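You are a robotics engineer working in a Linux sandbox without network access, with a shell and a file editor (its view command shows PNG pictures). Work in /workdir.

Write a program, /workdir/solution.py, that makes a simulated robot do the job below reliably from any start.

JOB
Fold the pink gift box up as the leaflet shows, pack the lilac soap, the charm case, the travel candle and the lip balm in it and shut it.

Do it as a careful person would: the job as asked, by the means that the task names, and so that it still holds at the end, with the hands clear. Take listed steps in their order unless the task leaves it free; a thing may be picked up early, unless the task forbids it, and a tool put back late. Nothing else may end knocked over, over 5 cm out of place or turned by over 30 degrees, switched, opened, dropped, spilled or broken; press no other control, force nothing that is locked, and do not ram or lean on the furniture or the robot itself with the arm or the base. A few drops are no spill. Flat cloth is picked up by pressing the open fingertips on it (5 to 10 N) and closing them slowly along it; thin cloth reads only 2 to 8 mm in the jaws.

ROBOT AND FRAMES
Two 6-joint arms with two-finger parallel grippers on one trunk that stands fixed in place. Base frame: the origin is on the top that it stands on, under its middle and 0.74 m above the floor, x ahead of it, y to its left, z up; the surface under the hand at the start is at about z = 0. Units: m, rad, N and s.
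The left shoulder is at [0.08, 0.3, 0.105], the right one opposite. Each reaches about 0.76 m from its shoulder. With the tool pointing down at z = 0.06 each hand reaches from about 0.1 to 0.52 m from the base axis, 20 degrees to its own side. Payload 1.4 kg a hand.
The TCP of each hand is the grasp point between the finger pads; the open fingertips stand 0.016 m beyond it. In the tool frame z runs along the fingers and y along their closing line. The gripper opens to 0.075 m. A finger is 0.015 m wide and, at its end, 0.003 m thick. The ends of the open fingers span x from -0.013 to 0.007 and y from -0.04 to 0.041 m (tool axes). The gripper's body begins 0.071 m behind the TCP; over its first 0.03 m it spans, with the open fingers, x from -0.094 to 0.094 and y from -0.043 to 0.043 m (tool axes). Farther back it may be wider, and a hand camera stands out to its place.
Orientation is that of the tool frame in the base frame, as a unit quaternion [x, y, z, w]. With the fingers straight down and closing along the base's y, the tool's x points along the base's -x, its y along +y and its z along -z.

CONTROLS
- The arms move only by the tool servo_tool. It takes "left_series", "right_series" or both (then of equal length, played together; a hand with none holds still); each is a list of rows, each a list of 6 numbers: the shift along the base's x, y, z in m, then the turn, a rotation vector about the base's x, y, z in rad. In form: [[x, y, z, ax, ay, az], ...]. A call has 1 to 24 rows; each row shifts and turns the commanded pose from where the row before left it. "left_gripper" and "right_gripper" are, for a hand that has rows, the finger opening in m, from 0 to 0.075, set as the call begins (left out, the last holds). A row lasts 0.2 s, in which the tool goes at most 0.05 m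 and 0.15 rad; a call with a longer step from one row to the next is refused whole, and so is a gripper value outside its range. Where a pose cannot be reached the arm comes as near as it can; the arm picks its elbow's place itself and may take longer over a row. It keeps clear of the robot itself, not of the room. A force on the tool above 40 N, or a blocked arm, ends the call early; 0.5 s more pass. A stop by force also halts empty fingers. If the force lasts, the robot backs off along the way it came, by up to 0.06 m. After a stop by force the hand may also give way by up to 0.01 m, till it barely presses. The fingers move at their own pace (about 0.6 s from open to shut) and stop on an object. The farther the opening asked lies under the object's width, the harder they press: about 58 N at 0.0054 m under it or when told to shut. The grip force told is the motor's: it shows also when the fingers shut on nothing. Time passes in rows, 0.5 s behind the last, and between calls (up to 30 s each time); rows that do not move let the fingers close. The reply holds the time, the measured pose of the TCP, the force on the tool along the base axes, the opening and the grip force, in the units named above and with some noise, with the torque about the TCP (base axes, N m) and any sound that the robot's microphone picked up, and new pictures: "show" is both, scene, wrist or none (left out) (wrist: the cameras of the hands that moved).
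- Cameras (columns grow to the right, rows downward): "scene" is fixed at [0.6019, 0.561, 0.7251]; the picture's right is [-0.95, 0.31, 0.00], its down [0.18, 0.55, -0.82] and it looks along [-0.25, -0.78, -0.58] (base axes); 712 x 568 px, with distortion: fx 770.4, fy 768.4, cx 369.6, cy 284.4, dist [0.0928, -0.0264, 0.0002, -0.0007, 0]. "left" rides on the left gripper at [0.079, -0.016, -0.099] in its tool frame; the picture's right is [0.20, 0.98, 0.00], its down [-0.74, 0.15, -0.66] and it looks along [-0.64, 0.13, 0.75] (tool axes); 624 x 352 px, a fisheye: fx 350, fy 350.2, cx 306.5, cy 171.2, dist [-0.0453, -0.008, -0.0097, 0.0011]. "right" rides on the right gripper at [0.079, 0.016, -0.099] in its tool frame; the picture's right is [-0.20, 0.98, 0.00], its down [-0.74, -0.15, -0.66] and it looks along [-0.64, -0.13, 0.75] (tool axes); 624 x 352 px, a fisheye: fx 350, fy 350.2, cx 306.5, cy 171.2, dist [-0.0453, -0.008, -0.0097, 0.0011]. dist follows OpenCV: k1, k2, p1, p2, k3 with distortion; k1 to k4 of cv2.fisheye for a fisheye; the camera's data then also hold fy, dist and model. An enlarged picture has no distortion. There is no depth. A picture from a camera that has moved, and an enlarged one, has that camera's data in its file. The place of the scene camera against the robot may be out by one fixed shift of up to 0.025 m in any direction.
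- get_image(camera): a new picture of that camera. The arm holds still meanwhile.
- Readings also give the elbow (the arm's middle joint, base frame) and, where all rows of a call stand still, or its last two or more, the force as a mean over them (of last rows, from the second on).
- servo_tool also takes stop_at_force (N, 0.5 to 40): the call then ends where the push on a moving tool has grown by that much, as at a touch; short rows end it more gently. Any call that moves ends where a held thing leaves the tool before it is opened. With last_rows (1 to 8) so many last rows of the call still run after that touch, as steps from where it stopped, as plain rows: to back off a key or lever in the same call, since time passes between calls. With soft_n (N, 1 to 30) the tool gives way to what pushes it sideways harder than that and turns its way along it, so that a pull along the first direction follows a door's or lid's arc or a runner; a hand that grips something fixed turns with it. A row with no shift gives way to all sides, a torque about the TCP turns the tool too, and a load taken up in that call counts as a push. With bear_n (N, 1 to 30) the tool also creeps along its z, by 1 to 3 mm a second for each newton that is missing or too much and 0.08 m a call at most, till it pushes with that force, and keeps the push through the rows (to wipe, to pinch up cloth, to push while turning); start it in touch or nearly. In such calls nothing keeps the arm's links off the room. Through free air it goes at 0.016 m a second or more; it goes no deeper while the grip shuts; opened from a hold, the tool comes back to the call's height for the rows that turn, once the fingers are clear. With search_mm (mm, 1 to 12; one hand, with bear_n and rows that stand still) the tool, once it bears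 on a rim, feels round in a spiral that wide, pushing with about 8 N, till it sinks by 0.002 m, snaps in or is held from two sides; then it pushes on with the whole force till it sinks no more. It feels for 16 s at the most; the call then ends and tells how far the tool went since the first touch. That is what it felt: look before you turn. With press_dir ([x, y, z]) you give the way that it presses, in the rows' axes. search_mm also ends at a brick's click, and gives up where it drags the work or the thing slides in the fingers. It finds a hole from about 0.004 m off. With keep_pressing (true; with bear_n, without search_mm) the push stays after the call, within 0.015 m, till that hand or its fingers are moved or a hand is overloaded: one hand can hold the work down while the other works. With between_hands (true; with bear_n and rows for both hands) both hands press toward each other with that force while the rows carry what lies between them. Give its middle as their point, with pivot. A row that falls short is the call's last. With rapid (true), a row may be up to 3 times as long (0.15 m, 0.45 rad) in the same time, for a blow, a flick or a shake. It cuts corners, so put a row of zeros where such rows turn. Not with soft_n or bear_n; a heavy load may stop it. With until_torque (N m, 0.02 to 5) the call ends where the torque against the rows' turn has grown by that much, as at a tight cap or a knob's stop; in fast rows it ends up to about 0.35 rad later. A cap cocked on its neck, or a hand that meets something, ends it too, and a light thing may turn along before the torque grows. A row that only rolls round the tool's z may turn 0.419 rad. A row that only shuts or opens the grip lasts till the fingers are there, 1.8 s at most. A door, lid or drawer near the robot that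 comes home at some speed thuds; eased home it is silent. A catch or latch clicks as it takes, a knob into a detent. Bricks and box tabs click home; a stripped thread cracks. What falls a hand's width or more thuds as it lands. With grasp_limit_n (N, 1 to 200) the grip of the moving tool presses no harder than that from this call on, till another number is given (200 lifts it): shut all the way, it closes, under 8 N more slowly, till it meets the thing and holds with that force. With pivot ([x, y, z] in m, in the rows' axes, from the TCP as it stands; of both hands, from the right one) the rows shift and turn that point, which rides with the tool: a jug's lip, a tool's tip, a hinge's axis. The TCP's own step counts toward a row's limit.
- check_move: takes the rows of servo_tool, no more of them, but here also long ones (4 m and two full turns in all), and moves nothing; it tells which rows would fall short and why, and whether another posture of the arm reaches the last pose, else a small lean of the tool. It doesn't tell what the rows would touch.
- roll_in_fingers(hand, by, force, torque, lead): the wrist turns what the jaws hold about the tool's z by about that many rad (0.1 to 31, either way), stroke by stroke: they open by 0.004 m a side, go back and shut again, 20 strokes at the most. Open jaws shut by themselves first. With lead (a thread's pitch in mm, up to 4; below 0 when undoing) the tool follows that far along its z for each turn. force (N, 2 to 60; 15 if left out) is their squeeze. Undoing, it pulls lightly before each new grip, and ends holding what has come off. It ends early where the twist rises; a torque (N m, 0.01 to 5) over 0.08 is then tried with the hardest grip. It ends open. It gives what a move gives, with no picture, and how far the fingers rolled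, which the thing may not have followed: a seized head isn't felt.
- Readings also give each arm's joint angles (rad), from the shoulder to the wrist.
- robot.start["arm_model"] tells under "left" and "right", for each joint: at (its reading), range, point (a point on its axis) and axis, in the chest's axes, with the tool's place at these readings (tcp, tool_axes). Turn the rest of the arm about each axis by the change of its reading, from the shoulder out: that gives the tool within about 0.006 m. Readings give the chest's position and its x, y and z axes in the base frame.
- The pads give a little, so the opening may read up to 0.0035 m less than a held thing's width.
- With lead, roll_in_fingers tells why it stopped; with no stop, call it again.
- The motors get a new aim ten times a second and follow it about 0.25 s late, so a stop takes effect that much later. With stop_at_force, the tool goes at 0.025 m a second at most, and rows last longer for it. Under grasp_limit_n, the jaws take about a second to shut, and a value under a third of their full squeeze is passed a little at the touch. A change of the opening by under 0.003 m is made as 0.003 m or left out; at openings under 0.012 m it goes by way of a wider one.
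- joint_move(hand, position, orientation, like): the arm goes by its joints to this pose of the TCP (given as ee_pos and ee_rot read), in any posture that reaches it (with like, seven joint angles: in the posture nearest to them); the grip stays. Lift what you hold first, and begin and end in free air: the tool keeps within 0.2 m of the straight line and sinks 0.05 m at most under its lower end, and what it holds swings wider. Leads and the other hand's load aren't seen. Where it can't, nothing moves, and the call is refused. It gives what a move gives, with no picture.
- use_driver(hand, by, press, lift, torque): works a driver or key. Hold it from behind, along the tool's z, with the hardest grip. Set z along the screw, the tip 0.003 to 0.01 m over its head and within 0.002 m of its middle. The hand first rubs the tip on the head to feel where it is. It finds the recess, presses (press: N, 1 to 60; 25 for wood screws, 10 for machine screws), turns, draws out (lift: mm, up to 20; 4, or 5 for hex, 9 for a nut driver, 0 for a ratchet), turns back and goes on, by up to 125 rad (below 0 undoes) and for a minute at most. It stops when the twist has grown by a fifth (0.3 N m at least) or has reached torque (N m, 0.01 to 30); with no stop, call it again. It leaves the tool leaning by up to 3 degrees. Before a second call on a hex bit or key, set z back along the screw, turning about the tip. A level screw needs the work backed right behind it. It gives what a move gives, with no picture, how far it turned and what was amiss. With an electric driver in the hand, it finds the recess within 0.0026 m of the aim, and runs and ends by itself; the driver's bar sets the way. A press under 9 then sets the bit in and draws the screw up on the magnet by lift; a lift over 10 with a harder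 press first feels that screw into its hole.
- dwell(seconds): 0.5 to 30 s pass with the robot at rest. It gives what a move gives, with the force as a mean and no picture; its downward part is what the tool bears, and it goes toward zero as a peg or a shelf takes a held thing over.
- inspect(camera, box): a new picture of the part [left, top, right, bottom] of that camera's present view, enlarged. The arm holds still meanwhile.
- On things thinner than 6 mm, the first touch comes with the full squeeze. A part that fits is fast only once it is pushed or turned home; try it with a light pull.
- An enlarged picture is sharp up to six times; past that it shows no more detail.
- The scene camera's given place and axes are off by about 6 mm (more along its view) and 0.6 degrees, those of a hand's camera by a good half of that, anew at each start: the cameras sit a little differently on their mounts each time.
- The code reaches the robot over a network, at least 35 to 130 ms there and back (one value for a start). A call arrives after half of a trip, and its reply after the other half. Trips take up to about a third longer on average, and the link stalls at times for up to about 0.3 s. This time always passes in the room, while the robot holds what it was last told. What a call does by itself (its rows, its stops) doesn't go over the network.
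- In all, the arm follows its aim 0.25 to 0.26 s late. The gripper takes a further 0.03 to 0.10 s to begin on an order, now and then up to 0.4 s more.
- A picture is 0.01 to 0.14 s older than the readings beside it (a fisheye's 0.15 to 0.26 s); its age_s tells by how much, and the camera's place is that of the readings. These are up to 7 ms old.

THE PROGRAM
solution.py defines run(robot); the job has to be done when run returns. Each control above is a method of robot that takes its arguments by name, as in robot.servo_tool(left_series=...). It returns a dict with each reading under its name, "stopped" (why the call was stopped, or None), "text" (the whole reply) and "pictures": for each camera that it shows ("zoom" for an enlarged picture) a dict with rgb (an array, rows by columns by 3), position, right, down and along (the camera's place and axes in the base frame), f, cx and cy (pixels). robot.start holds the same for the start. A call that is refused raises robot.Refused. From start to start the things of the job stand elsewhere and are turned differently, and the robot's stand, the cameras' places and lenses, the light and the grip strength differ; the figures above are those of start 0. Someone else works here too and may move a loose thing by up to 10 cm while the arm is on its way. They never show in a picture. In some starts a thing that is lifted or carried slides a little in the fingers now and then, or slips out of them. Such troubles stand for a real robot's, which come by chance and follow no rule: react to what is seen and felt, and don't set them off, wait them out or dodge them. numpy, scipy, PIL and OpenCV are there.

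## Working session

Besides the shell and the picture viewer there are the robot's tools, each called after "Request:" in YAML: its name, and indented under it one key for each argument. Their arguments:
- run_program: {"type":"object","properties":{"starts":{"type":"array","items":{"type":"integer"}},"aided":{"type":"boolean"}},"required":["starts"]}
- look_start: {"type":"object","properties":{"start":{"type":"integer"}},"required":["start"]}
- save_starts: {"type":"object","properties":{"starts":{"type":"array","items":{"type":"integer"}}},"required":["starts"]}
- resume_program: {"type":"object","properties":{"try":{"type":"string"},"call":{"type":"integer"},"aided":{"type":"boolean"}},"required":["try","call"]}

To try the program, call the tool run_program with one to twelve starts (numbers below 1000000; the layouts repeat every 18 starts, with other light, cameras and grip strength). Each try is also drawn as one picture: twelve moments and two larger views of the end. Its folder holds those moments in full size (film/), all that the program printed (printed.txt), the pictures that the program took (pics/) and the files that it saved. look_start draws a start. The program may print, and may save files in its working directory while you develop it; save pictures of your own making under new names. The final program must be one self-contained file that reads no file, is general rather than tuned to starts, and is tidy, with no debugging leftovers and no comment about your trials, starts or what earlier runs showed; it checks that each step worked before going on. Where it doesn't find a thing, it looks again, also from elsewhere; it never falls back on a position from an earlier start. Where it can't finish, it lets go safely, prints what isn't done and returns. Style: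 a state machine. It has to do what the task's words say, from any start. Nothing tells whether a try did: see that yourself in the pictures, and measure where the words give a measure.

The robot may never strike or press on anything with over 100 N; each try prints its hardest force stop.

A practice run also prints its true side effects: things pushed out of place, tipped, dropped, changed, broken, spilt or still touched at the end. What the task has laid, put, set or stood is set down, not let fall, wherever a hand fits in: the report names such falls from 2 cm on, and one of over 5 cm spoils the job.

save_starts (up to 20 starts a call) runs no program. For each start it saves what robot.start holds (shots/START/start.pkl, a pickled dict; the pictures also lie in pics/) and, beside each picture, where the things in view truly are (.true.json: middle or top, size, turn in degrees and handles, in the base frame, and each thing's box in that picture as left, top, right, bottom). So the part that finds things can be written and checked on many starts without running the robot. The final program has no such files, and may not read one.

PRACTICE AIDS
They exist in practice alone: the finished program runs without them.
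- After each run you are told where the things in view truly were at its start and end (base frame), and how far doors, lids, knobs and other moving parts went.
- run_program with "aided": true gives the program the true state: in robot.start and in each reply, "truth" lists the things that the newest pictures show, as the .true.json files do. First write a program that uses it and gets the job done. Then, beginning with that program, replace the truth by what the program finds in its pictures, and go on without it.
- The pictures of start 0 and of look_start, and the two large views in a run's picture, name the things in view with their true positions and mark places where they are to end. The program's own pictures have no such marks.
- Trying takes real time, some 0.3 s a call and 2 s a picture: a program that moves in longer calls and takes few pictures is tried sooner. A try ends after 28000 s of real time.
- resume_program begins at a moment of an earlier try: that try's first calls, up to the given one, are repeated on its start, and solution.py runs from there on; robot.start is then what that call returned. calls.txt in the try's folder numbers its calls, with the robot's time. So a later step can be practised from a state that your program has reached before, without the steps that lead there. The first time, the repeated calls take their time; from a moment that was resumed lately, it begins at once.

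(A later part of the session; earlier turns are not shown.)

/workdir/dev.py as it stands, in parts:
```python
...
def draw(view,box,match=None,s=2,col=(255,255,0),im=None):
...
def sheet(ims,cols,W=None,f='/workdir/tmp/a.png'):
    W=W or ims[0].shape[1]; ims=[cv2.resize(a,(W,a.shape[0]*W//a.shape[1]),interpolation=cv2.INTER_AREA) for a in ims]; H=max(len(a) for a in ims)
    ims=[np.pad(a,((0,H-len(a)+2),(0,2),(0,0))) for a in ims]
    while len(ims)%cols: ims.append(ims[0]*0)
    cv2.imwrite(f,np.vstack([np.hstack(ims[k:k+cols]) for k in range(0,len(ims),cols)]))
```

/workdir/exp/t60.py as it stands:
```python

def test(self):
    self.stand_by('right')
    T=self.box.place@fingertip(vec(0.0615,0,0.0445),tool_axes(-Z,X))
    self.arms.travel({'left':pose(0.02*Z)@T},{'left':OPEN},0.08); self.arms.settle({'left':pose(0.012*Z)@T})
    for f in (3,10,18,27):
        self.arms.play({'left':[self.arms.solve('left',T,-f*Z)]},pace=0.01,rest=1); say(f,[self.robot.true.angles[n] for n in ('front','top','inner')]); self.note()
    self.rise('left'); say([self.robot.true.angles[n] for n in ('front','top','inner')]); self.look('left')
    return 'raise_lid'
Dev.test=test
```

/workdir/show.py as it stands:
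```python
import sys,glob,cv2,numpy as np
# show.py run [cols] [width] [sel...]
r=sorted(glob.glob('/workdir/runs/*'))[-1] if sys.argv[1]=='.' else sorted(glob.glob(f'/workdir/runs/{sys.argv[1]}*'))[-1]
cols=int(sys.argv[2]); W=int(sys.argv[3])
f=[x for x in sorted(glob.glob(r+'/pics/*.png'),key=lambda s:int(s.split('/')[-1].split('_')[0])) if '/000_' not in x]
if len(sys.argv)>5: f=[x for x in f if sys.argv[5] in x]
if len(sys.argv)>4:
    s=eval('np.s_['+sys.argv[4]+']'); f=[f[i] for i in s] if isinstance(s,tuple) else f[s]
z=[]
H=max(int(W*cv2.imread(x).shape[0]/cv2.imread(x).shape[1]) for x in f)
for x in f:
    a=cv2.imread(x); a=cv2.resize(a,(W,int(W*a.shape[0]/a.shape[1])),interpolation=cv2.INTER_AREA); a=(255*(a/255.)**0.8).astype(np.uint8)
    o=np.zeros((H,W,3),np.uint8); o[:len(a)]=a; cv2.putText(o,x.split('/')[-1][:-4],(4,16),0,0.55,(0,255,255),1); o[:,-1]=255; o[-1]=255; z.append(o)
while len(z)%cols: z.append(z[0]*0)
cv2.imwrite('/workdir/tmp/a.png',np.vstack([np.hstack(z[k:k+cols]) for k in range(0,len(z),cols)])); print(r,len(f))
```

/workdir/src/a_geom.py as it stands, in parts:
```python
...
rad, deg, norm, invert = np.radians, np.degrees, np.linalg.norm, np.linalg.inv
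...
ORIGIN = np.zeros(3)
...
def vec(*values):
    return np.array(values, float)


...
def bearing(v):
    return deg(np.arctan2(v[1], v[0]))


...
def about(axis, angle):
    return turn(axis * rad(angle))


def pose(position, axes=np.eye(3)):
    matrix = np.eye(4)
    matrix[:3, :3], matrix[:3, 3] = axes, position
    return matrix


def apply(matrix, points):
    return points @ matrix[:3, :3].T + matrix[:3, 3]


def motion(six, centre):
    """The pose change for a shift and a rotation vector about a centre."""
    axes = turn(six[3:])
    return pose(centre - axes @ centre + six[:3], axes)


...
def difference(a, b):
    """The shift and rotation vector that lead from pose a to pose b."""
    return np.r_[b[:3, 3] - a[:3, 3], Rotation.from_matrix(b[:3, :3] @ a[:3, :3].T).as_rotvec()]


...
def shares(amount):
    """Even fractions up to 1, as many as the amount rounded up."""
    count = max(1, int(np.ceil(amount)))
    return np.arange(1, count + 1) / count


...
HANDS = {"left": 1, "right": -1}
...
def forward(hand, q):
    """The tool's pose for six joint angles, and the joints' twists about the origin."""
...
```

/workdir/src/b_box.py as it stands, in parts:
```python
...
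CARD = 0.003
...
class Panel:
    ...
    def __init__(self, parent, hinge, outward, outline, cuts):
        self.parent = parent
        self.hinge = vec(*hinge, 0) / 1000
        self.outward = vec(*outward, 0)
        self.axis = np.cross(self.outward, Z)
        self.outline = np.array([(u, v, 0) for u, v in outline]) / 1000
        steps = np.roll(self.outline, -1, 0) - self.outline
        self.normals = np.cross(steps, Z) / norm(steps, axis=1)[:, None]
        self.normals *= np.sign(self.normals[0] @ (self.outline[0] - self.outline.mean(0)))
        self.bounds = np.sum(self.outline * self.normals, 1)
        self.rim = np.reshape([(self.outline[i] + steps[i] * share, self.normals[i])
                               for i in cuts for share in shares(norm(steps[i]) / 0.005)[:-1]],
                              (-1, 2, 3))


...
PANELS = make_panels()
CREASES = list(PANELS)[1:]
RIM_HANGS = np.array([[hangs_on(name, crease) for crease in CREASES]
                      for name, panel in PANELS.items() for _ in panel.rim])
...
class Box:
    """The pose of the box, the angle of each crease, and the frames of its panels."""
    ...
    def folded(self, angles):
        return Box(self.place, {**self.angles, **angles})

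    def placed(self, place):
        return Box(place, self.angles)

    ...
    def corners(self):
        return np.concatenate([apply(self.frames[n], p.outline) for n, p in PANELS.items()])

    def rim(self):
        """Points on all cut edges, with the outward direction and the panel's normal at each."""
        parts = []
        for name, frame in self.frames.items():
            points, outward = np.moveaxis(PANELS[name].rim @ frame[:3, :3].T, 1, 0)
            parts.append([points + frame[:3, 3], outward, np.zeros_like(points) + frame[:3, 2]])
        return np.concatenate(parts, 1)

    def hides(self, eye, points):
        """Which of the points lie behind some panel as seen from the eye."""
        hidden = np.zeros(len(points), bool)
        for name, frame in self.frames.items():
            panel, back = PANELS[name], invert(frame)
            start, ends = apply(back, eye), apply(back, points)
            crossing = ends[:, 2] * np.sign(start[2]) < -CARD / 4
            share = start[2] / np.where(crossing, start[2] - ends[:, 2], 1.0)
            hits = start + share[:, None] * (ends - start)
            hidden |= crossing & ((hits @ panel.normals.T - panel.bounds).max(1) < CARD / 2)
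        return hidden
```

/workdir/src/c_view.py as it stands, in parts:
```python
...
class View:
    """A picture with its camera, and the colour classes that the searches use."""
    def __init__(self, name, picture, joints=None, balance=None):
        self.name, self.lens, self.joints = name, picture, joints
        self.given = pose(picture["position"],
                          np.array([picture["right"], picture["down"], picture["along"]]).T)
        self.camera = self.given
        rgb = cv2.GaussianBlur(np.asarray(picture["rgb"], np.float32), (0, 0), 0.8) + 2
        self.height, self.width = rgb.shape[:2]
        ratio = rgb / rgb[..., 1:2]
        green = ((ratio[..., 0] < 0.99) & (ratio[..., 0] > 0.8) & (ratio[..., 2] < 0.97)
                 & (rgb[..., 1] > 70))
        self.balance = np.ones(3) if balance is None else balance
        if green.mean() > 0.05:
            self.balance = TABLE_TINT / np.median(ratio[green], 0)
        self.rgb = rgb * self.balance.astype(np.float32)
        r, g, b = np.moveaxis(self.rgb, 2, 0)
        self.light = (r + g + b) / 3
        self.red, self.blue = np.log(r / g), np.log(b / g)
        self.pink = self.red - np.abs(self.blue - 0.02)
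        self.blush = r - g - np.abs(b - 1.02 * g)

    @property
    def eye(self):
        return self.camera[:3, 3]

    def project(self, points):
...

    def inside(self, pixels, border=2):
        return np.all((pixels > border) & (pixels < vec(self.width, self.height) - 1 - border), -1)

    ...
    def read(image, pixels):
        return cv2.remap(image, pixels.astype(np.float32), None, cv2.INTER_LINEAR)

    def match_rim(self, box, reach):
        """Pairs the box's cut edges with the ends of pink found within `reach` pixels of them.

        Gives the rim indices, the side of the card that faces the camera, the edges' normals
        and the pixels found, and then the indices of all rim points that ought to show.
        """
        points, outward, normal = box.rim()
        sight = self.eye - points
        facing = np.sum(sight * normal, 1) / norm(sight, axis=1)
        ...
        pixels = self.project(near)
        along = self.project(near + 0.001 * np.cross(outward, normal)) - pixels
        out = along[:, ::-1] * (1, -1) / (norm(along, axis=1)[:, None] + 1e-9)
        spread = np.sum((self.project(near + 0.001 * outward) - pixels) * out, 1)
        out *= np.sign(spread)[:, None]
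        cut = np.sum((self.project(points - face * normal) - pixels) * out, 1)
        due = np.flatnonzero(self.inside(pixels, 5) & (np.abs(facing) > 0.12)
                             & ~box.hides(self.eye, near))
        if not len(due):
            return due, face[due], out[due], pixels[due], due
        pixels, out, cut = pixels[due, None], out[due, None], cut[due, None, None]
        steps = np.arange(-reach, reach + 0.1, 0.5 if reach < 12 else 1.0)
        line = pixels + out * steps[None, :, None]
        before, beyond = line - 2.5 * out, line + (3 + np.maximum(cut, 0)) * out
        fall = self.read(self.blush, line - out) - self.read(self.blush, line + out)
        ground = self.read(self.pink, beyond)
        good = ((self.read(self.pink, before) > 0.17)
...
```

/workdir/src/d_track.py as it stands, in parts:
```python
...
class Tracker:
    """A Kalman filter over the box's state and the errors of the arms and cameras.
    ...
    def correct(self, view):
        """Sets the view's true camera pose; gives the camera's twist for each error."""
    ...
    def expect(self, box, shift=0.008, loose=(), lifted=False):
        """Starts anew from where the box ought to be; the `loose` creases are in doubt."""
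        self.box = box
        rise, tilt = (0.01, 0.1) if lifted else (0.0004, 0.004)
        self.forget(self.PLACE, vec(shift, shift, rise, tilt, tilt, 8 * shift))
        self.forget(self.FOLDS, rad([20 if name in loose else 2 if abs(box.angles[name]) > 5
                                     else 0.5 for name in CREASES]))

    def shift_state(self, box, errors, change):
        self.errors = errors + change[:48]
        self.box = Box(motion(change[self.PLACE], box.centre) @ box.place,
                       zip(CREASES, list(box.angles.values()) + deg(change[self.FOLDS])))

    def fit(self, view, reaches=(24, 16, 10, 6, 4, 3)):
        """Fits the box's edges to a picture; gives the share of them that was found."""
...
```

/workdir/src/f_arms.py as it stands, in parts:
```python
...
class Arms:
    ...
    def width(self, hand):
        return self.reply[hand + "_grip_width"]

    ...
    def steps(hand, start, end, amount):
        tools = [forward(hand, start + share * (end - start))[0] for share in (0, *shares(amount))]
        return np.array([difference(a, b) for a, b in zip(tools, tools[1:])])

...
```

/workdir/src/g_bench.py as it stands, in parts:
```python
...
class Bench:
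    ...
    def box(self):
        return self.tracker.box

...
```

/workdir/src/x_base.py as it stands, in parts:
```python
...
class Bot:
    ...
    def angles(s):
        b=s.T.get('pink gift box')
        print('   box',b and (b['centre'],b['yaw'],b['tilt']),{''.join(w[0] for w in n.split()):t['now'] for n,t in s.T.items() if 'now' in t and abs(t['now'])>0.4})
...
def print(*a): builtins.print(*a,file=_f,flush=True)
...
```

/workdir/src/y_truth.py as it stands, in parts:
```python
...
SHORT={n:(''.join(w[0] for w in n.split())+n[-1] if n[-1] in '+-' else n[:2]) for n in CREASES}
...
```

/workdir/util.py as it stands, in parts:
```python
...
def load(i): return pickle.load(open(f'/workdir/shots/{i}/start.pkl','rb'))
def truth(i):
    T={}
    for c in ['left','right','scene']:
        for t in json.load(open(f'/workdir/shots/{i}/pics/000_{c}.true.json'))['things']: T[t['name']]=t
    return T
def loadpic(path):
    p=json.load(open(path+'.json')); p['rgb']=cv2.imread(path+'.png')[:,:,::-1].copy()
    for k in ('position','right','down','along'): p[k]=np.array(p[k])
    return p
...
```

View /workdir/tmp/a.png

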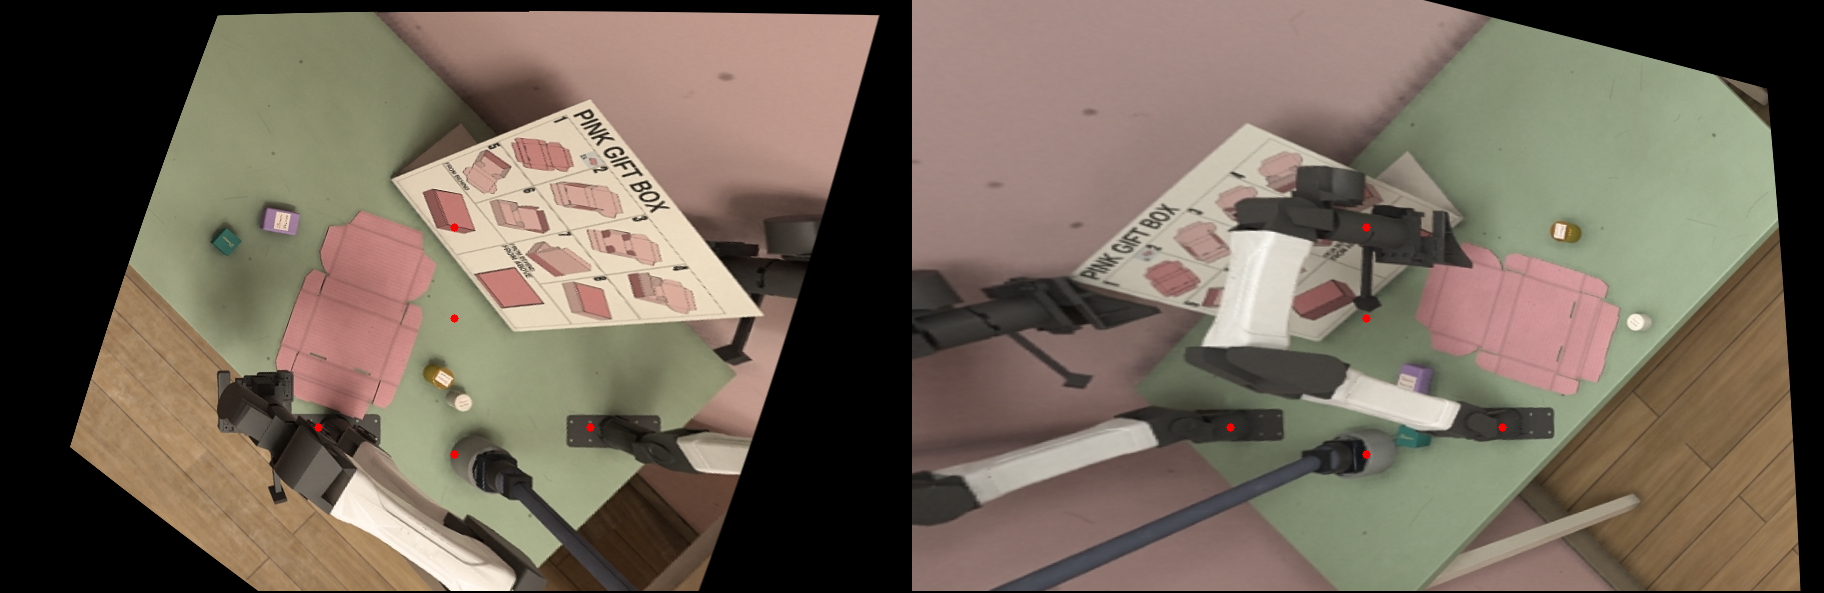

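```bash
cd /workdir && python3 show.py 022_start33 4 470 0:12 ; ls runs/022_start33; ls exp | tail -50 | tr '\n' ' '; grep -n "def run" -A28 runs/022_start33/solution.py | tail -32 | cut -c1-220
```

```text
/workdir/runs/022_start33 12
calls.txt
film
film.png
log.pkl
out.txt
pics
printed.txt
solution.py
e1.py e10.py e11.py e12.py e13.py e14.py e15.py e16.py e2.py e28.py e29.py e3.py e31.py e33.py e4.py e5.py e6.py e7.py e8.py e9.py t42.py t43.py t59.py t60.py 122:def run(robot):
123-    b=Bot(robot); c,Y=box(b); m=c+Y@V(-0.02,0,0); rng=np.random.default_rng(1)
124-    for q1 in (-0.1,0.6,1.3):
125-        jmove(b,grip={h:0 for h in SIDE},tail=1,**{h:mir(h,(q1,-0.35,1.55,1.45,-0.7,-1.57)) for h in SIDE})
126-        for h in SIDE: b.pic(h)
127-    b.pic('scene')
128-    for h in SIDE:
129-        Q=[]
130-        while len(Q)<7:
131-            q=LIM[:,0]+0.12+rng.random(6)*(LIM[:,1]-LIM[:,0]-0.24); q[0]=-SIDE[h]*rng.uniform(-0.2,1.2); q[1]=rng.uniform(-0.4,1)
132-            p,R,P=fk(h,q); cam=p+R@V(0.079,0,-0.099); a=R@V(-0.5,0,0.87)
133-            if a[2]>-0.6 or not 0.07<p[2]<0.16 or R[2,2]>-0.4 or p[0]<0.19 or cam[0]<0.17 or P[3][0]<0.17: continue
134-            if np.linalg.norm(cam-a*cam[2]/a[2]-m)<0.07: Q.append(q)
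135-        Q.sort(key=lambda q:q[5]*SIDE[h])
136-        for q in Q:
137-            jmove(b,tail=1,**{h:q}); b.pic(h)
138-        if h=='left': jmove(b,**{h:mir(h,(0.8,-0.35,1.55,1.45,0,1.2))})
139-    b.save()
```

View /workdir/tmp/a.png

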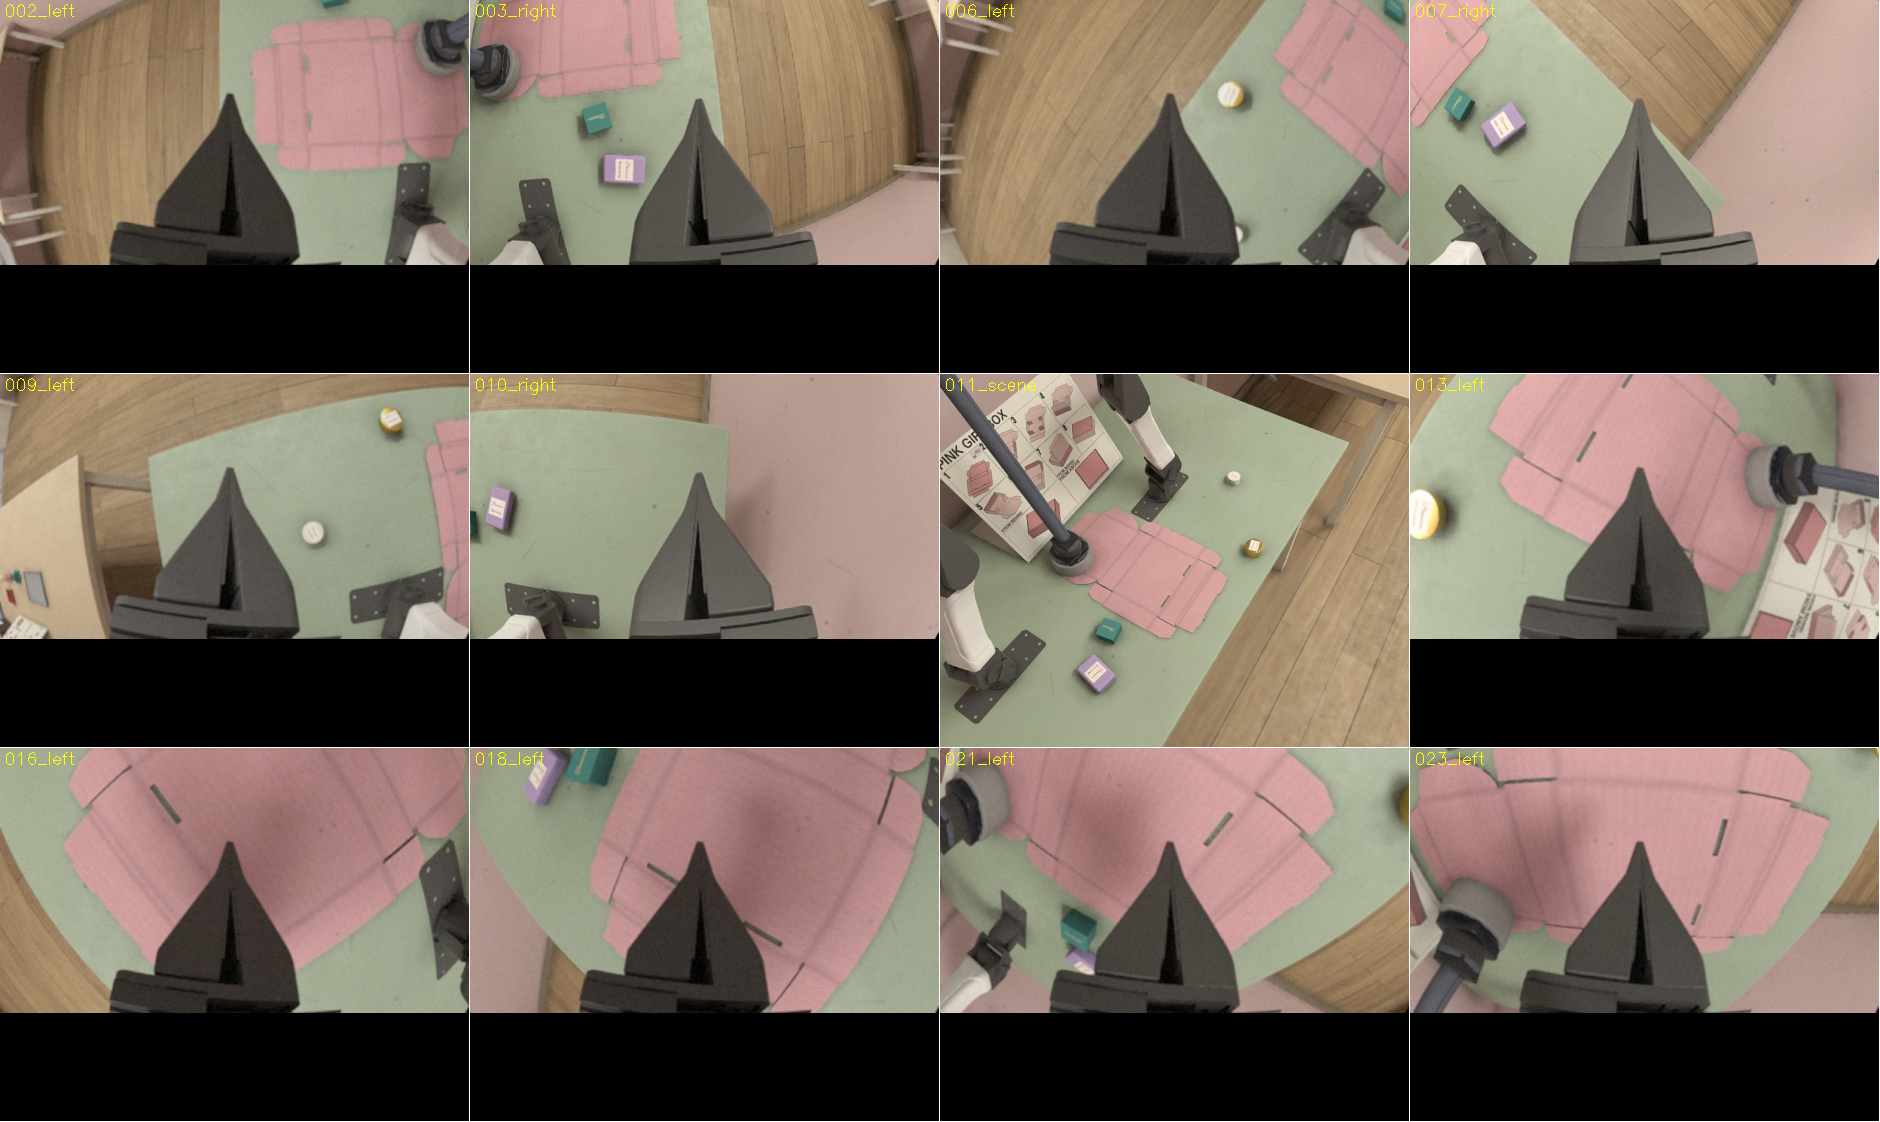

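```bash
cd /workdir
python3 - <<'E'
import re
p='/workdir/src/b_box.py'; s=open(p).read()
s=s.replace('''        self.rim = np.reshape([(self.outline[i] + steps[i] * share, self.normals[i])
                               for i in cuts for share in shares(norm(steps[i]) / 0.005)[:-1]],
                              (-1, 2, 3))
''','''        marks = [(i, share) for i, step in enumerate(steps)
                 for share in shares(norm(step) / 0.005)[:-1]]
        self.cut = [i in cuts for i, _ in marks]
        self.rim = np.array([(self.outline[i] + steps[i] * share
                              + self.normals[i] * (i not in cuts) * CARD / 2, self.normals[i])
                             for i, share in marks])
''')
s=s.replace('''RIM_HANGS =''','''RIM_CUT = np.concatenate([panel.cut for panel in PANELS.values()])
RIM_HANGS =''')
s=s.replace('"""Points on all cut edges, with','"""Points on all edges, with')
s=s.replace('''    def hides(self, eye, points):''','''    def covers(self, eye, points):
        """Which of the points have card before or behind them as seen from the eye."""
        return self.hides(eye, eye + 5 * (points - eye))

    def hides(self, eye, points):''')
open(p,'w').write(s)
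p='/workdir/src/c_view.py'; s=open(p).read()
a=s.index('    def match_rim'); b=s.index('        if not len(due):')
s=s[:a]+'''    def astride(self, box, gap):
        """For each rim point, the step that passes its edge by `gap` as the camera sees it."""
        points, outward, normal = box.rim()
        step = np.cross(points - self.eye, np.cross(outward, normal))
        return points, step * (gap * np.sign(np.sum(step * outward, 1)) / norm(step, axis=1))[:, None]

    def probes(self, box, gap):
        """Pairs of points just inside and just outside the box's silhouette."""
        points, step = self.astride(box, gap)
        keep = box.covers(self.eye, points - step) & ~box.covers(self.eye, points + step)
        return np.stack([points - step, points + step])[:, keep]

    def agreement(self, probes):
        """How many probe pairs straddle an end of the card, less those that contradict it."""
        pixels = self.project(probes)
        columns, rows = np.moveaxis(pixels.round().astype(int), -1, 0)
        seen = self.card[rows % self.height, columns % self.width] * self.inside(pixels)
        inner, outer = seen[..., 0, :], seen[..., 1, :]
        return np.sum(1.0 * (inner - outer == 2) - 0.7 * (inner < 0) - 0.7 * (outer > 0), -1)

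    def match_rim(self, box, reach):
        """Pairs the box's edges with the ends of pink found within `reach` pixels of them.

        Gives the rim indices, the side of the card that faces the camera, the edges' normals
        and the pixels found, and then the indices of all rim points that ought to show.
        """
        points, outward, normal = box.rim()
        sight = self.eye - points
        facing = np.sum(sight * normal, 1) / norm(sight, axis=1)
        face = np.sign(facing)[:, None] * CARD / 2
        near = points + face * normal
        pixels = self.project(near)
        along = self.project(near + 0.001 * np.cross(outward, normal)) - pixels
        out = along[:, ::-1] * (1, -1) / (norm(along, axis=1)[:, None] + 1e-9)
        spread = np.sum((self.project(near + 0.001 * outward) - pixels) * out, 1)
        out *= np.sign(spread)[:, None]
        cut = np.sum((self.project(points - face * normal) - pixels) * out, 1) * RIM_CUT
        backed = box.covers(self.eye, sum(self.astride(box, 0.005)))
        due = np.flatnonzero(self.inside(pixels, 5) & (np.abs(facing) > 0.12)
                             & (~backed | (cut > 1)) & ~box.hides(self.eye, near))
'''+s[b:]
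s=s.replace('''        self.blush = r - g - np.abs(b - 1.02 * g)
''','''        self.blush = r - g - np.abs(b - 1.02 * g)
        self.card = (1 * (self.pink > 0.17) - (self.pink < -0.08)) * (self.light > 40)
''')
open(p,'w').write(s)
p='/workdir/src/d_track.py'; s=open(p).read()
s=s.replace('''    def shift_state(''','''    def search(self, views, span, swing):
        """Slides the box by up to `span` and turns it by up to `swing` to where it agrees best."""
        for gap, angle in ((0.018, 8), (0.009, 3), (0.004, 1.5)):
            shifts = np.arange(-np.ceil(span / gap), np.ceil(span / gap) + 1) * gap
            shifts = np.stack(np.meshgrid(shifts, shifts, 0), -1).reshape(-1, 3)
            probes = [view.probes(self.box, gap)[:, ::round(gap / 0.0045)] for view in views]
            best = []
            for k in np.arange(-np.ceil(swing / angle), np.ceil(swing / angle) + 1):
                turned = motion(np.r_[ORIGIN, rad(k * angle) * Z], self.box.corners().mean(0))
                scores = sum(view.agreement(apply(turned, pairs) + shifts[:, None, None])
                             for view, pairs in zip(views, probes))
                scores = scores - 20 * norm(shifts, axis=1) - 0.01 * abs(k) * angle
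                best.append((scores.max(), pose(shifts[scores.argmax()]) @ turned))
            self.box = self.box.placed(max(best, key=lambda b: b[0])[1] @ self.box.place)
            span, swing = 1.3 * gap, 1.3 * angle

    def sweep(self, views, name, angles):
        """Sets a crease to that one of the angles at which the box agrees best."""
        def score(box):
            return (sum(view.agreement(view.probes(box, 0.003)) + len(view.match_rim(box, 2.5)[0])
                        for view in views) - 0.08 * abs(box.angles[name] - self.box.angles[name]))

        self.box = max([self.box] + [self.box.folded({name: a}) for a in angles], key=score)

    def shift_state(''')
open(p,'w').write(s)
E
cat > tmp/t1.py <<'E'
exec(open('/workdir/dev.py').read())
import time
rng=np.random.default_rng(0); ims=[]
for r in sys.argv[1].split(','):
  for d in sorted(glob.glob(f'/workdir/runs/{r}*')):
    L=pickle.load(open(d+'/log.pkl','rb')); F=[f for f in sorted(glob.glob(d+'/pics/*.png')) if ('left' in f or 'right' in f) and '/000_' not in f]
    for l in L['looks']:
        T=forward(l['cam'],l['joints'])[0]; e=apply(T,vec(0.079,-0.016*HANDS[l['cam']],-0.099))
        while F and not (l['cam'] in F[0] and norm(json.load(open(F[0][:-4]+'.json'))['position']-e)<0.012): F.pop(0)
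        if not F: break
        f=F.pop(0); v=View(l['cam'],loadpic(f[:-4]),l['joints']); t=Tracker(); t.errors=l['errors'].copy(); t.spread=l['spread'].copy(); true=Box(*l['true']); t.correct(v)
        g=true.placed(motion(vec(*rng.uniform(-.07,.07,2),0,0,0,rng.uniform(-.4,.4)),true.centre)@true.place)
        t0=time.time(); t.expect(g,0.02); t.search([v],0.11,30); e1=difference(true.place,t.box.place); t1=time.time()-t0
        q=t.fit(v,(10,6,4,3)); e2=difference(true.place,t.box.place)
        b=t.box; out=[]
        for n in CREASES:
            if true.angles[n]>10:
                t.box=b.folded({n:0}); t.sweep([v],n,range(0,125,5))
                if abs(t.box.angles[n]-true.angles[n])>12: out.append('%s %.0f/%.0f'%(SHORT[n],t.box.angles[n],true.angles[n]))
        print(d[-11:-8],l['n'],l['cam'][0],np.round(e1[[0,1,5]]*(1e3,1e3,57)),np.round(e2[[0,1,5]]*(1e3,1e3,57),1),'q%.2f'%q,'%.1fs %.1fs'%(t1,time.time()-t0),*out)
        ims.append(draw(v,b,v.match_rim(b,3)))
sheet(ims[-9:],3,640)
E
python3 tmp/t1.py 026,030,046,053,058,059,060
```

```text
026 72 l [-2. -4. -1.] [-1.2  0.3 -0.2] q0.67 0.1s 0.7s
026 73 r [-4. -0. -1.] [-1.8  1.2 -0. ] q0.44 0.1s 0.8s
026 87 l [-3.  0.  0.] [-1.7  3.3  0.4] q0.71 0.1s 0.9s
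026 88 r [-0. -2. -0.] [ 0.1 -0.9 -0.3] q0.44 0.1s 1.0s
026 102 l [ 1. -1. -0.] [-1.   2.4  0.3] q0.74 0.1s 1.7s
026 103 r [-0.  1.  0.] [-1.1 -1.5 -0.4] q0.54 0.1s 1.6s
026 127 l [-3. -2. -1.] [-1.8  0.6 -0.2] q0.70 0.1s 1.8s fe+ 0/80
026 128 r [-3.  2.  0.] [-1.3  0.3  0.2] q0.68 0.1s 1.8s
030 85 l [2. 1. 0.] [0.4 2.  0.2] q0.76 0.1s 1.0s
030 95 l [ 2. -0.  0.] [-0.8  2.4  0.4] q0.72 0.1s 1.3s
030 106 r [ 1. -1. -1.] [-0.8 -2.2 -0.3] q0.57 0.1s 1.6s
030 116 r [-0.  0. -1.] [-0.5 -1.6 -0.2] q0.58 0.1s 1.8s fe- 0/72
030 139 l [-1.  2.  0.] [0.4 1.4 0.1] q0.60 0.1s 2.8s fe+ 0/86 fe- 85/72
030 159 l [ 1. -0. -0.] [-0.2  0.2  0.3] q0.74 0.1s 2.9s fe+ 55/78 fe- 55/74
030 160 r [1. 1. 0.] [ 1.  -0.9 -0. ] q0.42 0.1s 2.9s be+ 70/83 fe- 50/74
046 150 l [ 3. -6.  1.] [-0.1 -3.6  0.1] q0.81 0.1s 2.8s to 0/78 in 120/101 s+ 0/88 be+ 0/83
053 157 r [-2. -1.  0.] [-0.1 -0.6  0.1] q0.48 0.1s 2.9s to 50/78 in 0/101 fe+ 75/90 fe- 75/90
053 162 r [1. 2. 0.] [-1.7 -0.4 -0.2] q0.51 0.1s 2.8s to 65/78 in 25/102 fe+ 75/90 fe- 75/90
053 180 l [-1. -0. -1.] [-1.9 -0.3  0.1] q0.63 0.1s 3.3s to 55/77 in 0/101 fe- 10/90 be- 0/84
053 181 r [-2. -1. -0.] [-0.  -0.4 -0.1] q0.56 0.1s 3.4s to 55/77 in 10/101 fe+ 75/90 be+ 0/84
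053 195 r [-1. -0.  0.] [-0.  -0.2 -0.1] q0.55 0.1s 3.7s to 55/77 in 10/101 fe+ 75/90 be+ 10/83
053 208 l [-0.  0. -0.] [-1.6 -0.7  0.1] q0.61 0.1s 3.8s to 55/77 in 10/101 fe- 0/90 be- 0/83
053 209 r [-2.  2. -0.] [-0.1 -0.6 -0.1] q0.54 0.1s 3.7s to 55/77 in 0/101 fe+ 75/90 be+ 5/83
058 220 l [-1. -2.  1.] [-0.3 -0.4  0.5] q0.61 0.1s 3.9s to 55/77 in 0/101 fe- 10/90 be- 0/83
058 221 r [ 1. -3. -0.] [-0.7  0.3 -0.1] q0.63 0.1s 4.0s to 55/77 in 0/101 fe+ 75/90
059 232 r [-1.  0. -1.] [-0.7  0.3 -0.1] q0.63 0.1s 3.9s to 55/77 in 0/101 fe+ 75/90
059 242 l [-0.  2.  1.] [-1.1 -0.6  0.3] q0.73 0.1s 4.0s to 90/77 in 10/101 tu 0/44 fe+ 60/90 fe- 10/90 be- 0/83 w- 120/85
059 244 r [-3.  3.  1.] [-1.8  1.4  0.3] q0.56 0.1s 4.3s to 55/77 in 0/101 tu 15/44 fe+ 75/90 be+ 5/83 w+ 5/90 s- 105/88 fe- 0/90
059 257 r [-0.  3.  0.] [ 0.2 -0.5  0.1] q0.56 0.1s 4.1s to 55/77 in 0/101 tu 0/44 fe+ 75/90 be+ 0/83 w+ 5/90 s- 105/88 fe- 0/90 w- 115/85
059 269 r [ 2. -2. -1.] [ 0.5 -0.2 -0.1] q0.56 0.1s 4.1s to 55/77 in 5/101 tu 0/44 fe+ 75/90 be+ 0/83 w+ 5/90 s- 120/88 fe- 75/90 be- 5/83
059 280 l [ 0. -0.  0.] [-1.4 -1.   0.2] q0.65 0.1s 4.2s to 90/77 in 10/101 tu 0/44 fe+ 50/90 w- 120/85
059 291 l [-0.  1. -0.] [-0.9 -0.7  0.4] q0.65 0.1s 4.0s to 90/77 in 10/101 tu 0/44 fe+ 55/90 fe- 30/90 be- 0/83 w- 110/85
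059 298 r [-4.  3.  0.] [-2.   0.3  0.2] q0.52 0.1s 4.2s to 60/78 in 50/103 fe+ 75/90 w+ 5/90 fe- 75/90 be- 0/83 w- 5/85
060 303 l [-2.  2.  1.] [-0.2 -0.9  0.3] q0.67 0.1s 4.0s to 10/90 tu 0/44 fe+ 55/90 be- 0/83 w- 115/85
060 310 r [-2.  1. -1.] [-2.   0.1  0.1] q0.62 0.1s 4.0s to 55/90 in 0/91 w+ 0/90 fe- 75/90 be- 50/83
060 324 l [4. 0. 2.] [-0.8  1.  -0.5] q0.65 0.1s 4.2s in 105/91 s+ 0/89 fe+ 0/90 be+ 0/90 w+ 0/90 w- 25/87
060 337 l [-2.  0.  0.] [-0.2 -1.4  0.1] q0.64 0.1s 4.5s to 15/88 in 110/91 tu 65/88 fe+ 0/90 be+ 75/89 w+ 25/90 be- 75/89 w- 75/87
060 338 r [-1. -1. -0.] [ 0.3  0.5 -0. ] q0.89 0.1s 4.2s to 25/88 in 0/91 w+ 115/88 be- 15/89 w- 75/87
```

View /workdir/tmp/a.png

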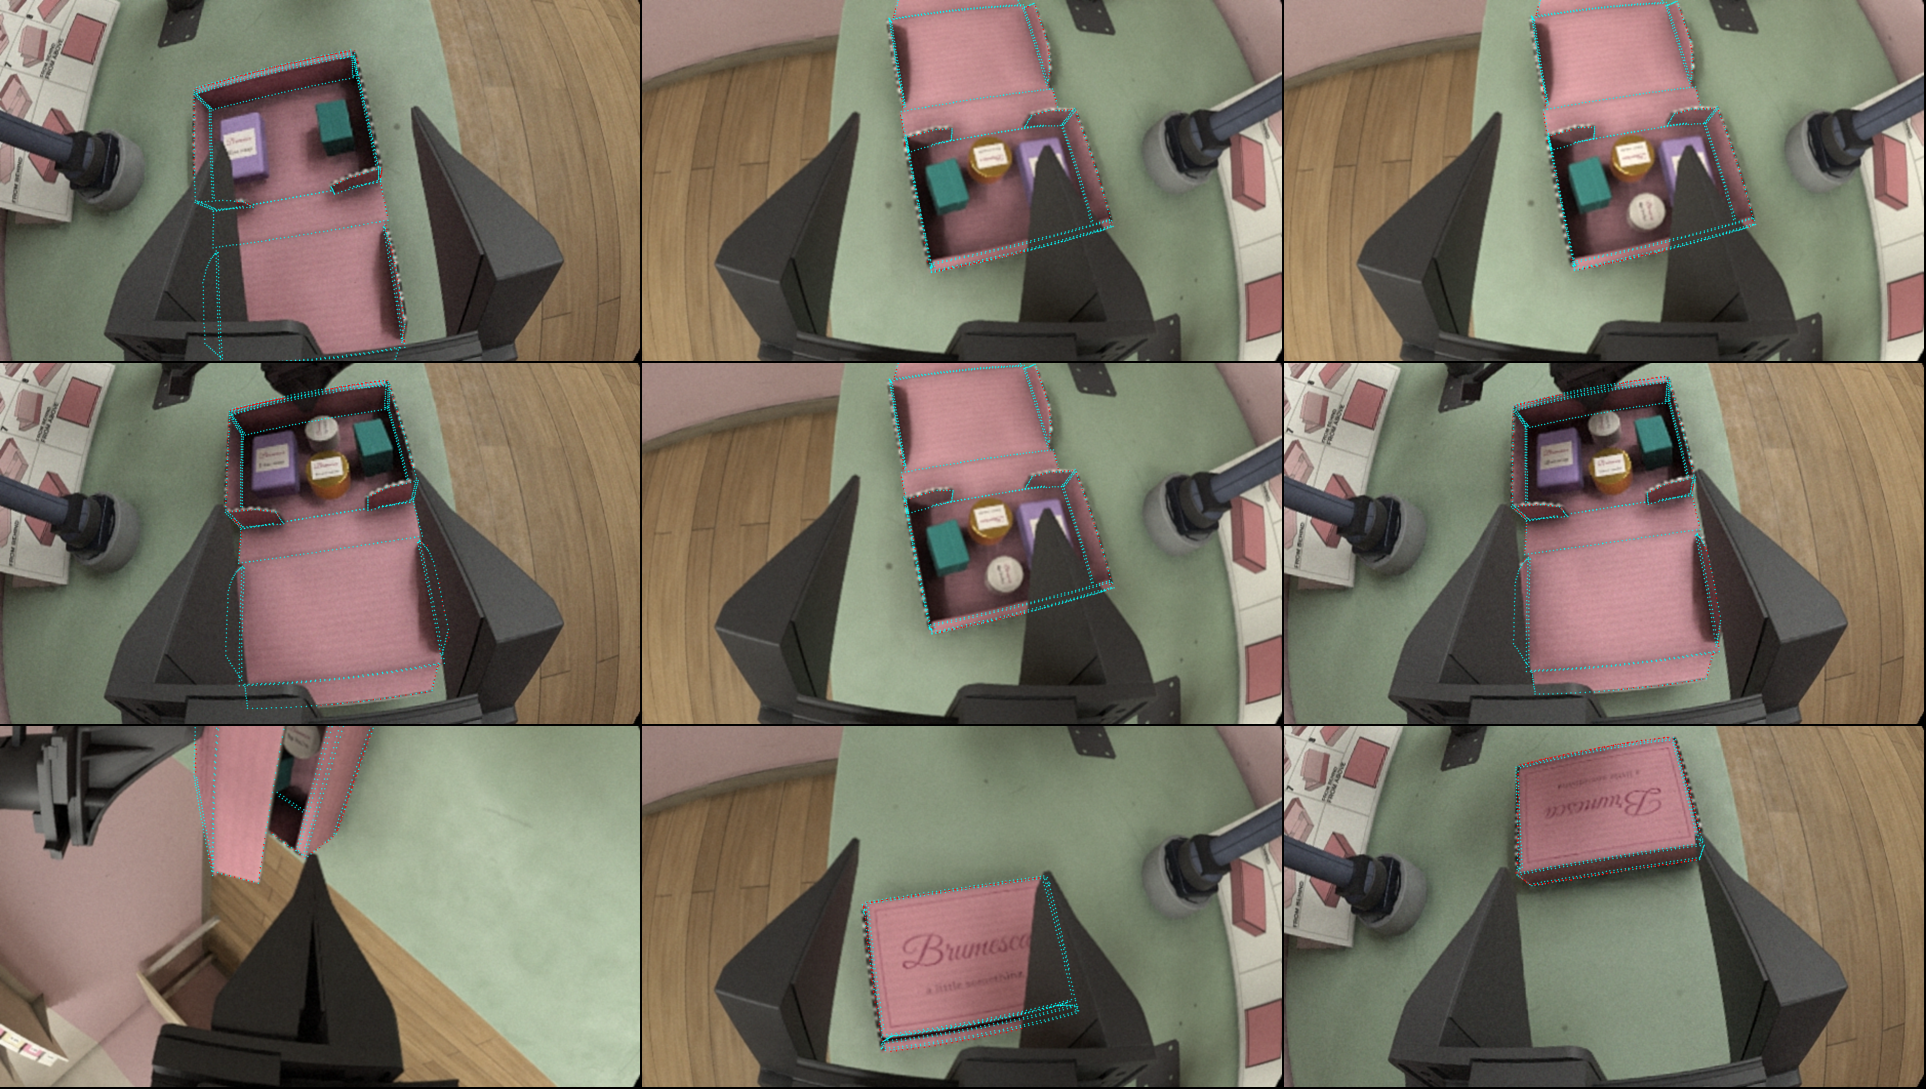

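```bash
cd /workdir && cat > src/e_find.py <<'E'
# ---------------------------------------------------------------- gifts and table

COMPASS = np.array([about(Z, 15 * k)[:2, 0] for k in range(24)])


class Gift:
    """A gift's shape and colour. Its frame lies on its underside, y across the gripped width."""

    def __init__(self, length, width, height, corner, period, colour):
        self.length, self.width, self.height = length, width, height
        self.period, self.colour = period, colour
        ring = (COMPASS * corner
                + np.sign(COMPASS + 1e-6) * (vec(length, width) / 2 - corner))
        self.points = np.array([(x, y, z) for x, y in ring for z in (0.002, height - 0.001)])

    def fit(self, view, blob, level):
        """The place at which the gift's silhouette matches a blob best, and the misfit."""
        extent = (blob @ COMPASS.T).max(0) + 0.3
        spot = view.ground(extent @ COMPASS / 12, level + self.height / 2)

        def trial(heading):
            place = pose((*spot[:2], level), about(Z, heading))
            model = (view.project(apply(place, self.points)) @ COMPASS.T).max(0)
            shift = (extent - model) @ COMPASS / 12
            place[:3, 3] += view.ground(view.project(spot) + shift, spot[2]) - spot
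            rest = (extent - model - COMPASS @ shift) / model.mean()
            return rest.std() + 0.5 * abs(rest.mean()), place

        return min((trial(a) for a in range(0, self.period, 3)), key=lambda t: t[0])

    def sightings(self, view, level=0.0):
        """The places in a picture where a blob has the gift's colour, size and shape."""
        mask = cv2.morphologyEx(self.colour(view).astype(np.uint8), cv2.MORPH_OPEN, np.ones((2, 2)))
        mask = cv2.morphologyEx(mask, cv2.MORPH_CLOSE, np.ones((5, 5)))
        found = []
        for blob in cv2.findContours(mask, cv2.RETR_EXTERNAL, cv2.CHAIN_APPROX_SIMPLE)[0]:
            if cv2.contourArea(cv2.convexHull(blob)) < 100 or not view.inside(blob).all():
                continue
            misfit, place = self.fit(view, blob[:, 0] - 1.0, level)
            if misfit < 0.16 and norm(place[:2, 3] - (0.25, 0)) < 0.85:
                found.append((misfit, place))
        return found


GIFTS = {
    "lilac soap": Gift(0.072, 0.048, 0.026, 0.005, 180,
                       lambda v: (v.blue > 0.13) & (v.red > 0.03) & (v.pink < 0.14)),
    "charm case": Gift(0.042, 0.042, 0.030, 0.003, 90, lambda v: v.red < -0.33),
    "travel candle": Gift(0.044, 0.044, 0.028, 0.022, 1,
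                          lambda v: (v.blue < -0.5) & (v.red > 0.05)),
    "lip balm": Gift(0.036, 0.036, 0.024, 0.018, 1,
                     lambda v: (np.abs(v.pink + 0.02) < 0.1) & (v.light > 0.72 * v.table_light)),
}


E
python3 - <<'E'
p='/workdir/src/c_view.py'; s=open(p).read()
s=s.replace('''    def inside(self''','''    def ground(self, pixel, height):
        """The point at a height that shows at a pixel."""
        ray = self.camera[:3, 2].copy()
        for _ in range(12):
            ray += self.camera[:3, :2] @ (pixel - self.project(self.eye + ray)) / self.lens["f"]
        return self.eye + ray * (height - self.eye[2]) / min(ray[2], -1e-3)

    def inside(self''')
s=s.replace('''        self.card = (1''','''        self.table = (self.red < 0) & (self.red > -0.25) & (self.blue < -0.05) & (self.light > 40)
        self.table_light = np.median(self.light[self.table]) if self.table.any() else 255
        self.card = (1''')
open(p,'w').write(s)
E
cat > tmp/t2.py <<'E'
exec(open('/workdir/dev.py').read())
from util import load,truth
crops=[]
def crop(v,P,g):
    c=v.project(P); w=0.06*v.lens['f']/norm(P-v.eye); M=np.array([[w/50,0,c[0]-w],[0,w/50,c[1]-w]])
    f=lambda im: cv2.warpAffine(im,M,(100,100),flags=cv2.WARP_INVERSE_MAP|cv2.INTER_LINEAR)
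    a=f(np.ascontiguousarray(v.lens['rgb'][:,:,::-1])); m=f(g.colour(v).astype(np.uint8)*255)>128
    cv2.drawContours(a,cv2.findContours(m.astype(np.uint8),cv2.RETR_LIST,1)[0],-1,(0,0,255),1); return a
S=[(i,View('scene',load(i)['pictures']['scene'])) for i in range(18)]
for r in (21,33,34): S+=[(r-18,View('x',loadpic(f[:-4]))) for f in sorted(glob.glob(f'/workdir/runs/022_start{r}/pics/*t.png'))]
for n,g in GIFTS.items():
    row=[]
    for i,v in S:
        t=truth(i).get(n); s=g.sightings(v)
        if not t: continue
        P=vec(*t['centre']); good=[(m,p) for m,p in s if norm(p[:2,3]-P[:2])<0.06]
        for m,p in s:
            if norm(p[:2,3]-P[:2])>=0.06: print('false',n,i,v.name,round(m,2),p[:2,3].round(2))
        if v.inside(v.project(P),12):
            a=crop(v,apply(good[0][1],0.013*Z) if good else P,g); cv2.putText(a,'%d '%i+('%.2f'%good[0][0] if good else 'NO'),(2,12),0,0.42,(0,255,255),1)
            if good and g.period>1: cv2.putText(a,'%.0f'%((bearing(good[0][1][:,0])-t['yaw']-90+g.period/2)%g.period-g.period/2),(2,95),0,0.42,(0,255,255),1)
            crops.append(a)
sheet(crops,18)
E
python3 tmp/t2.py
```

```text
false travel candle 3 x 0.07 [0.2  0.51]
false travel candle 3 x 0.06 [0.2  0.52]
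false lip balm 17 scene 0.11 [ 0.44 -0.35]
false lip balm 3 x 0.14 [0.2  0.46]
false lip balm 3 x 0.12 [0.32 0.44]
false lip balm 15 x 0.07 [0.38 0.27]
false lip balm 15 x 0.15 [0.2  0.53]
```

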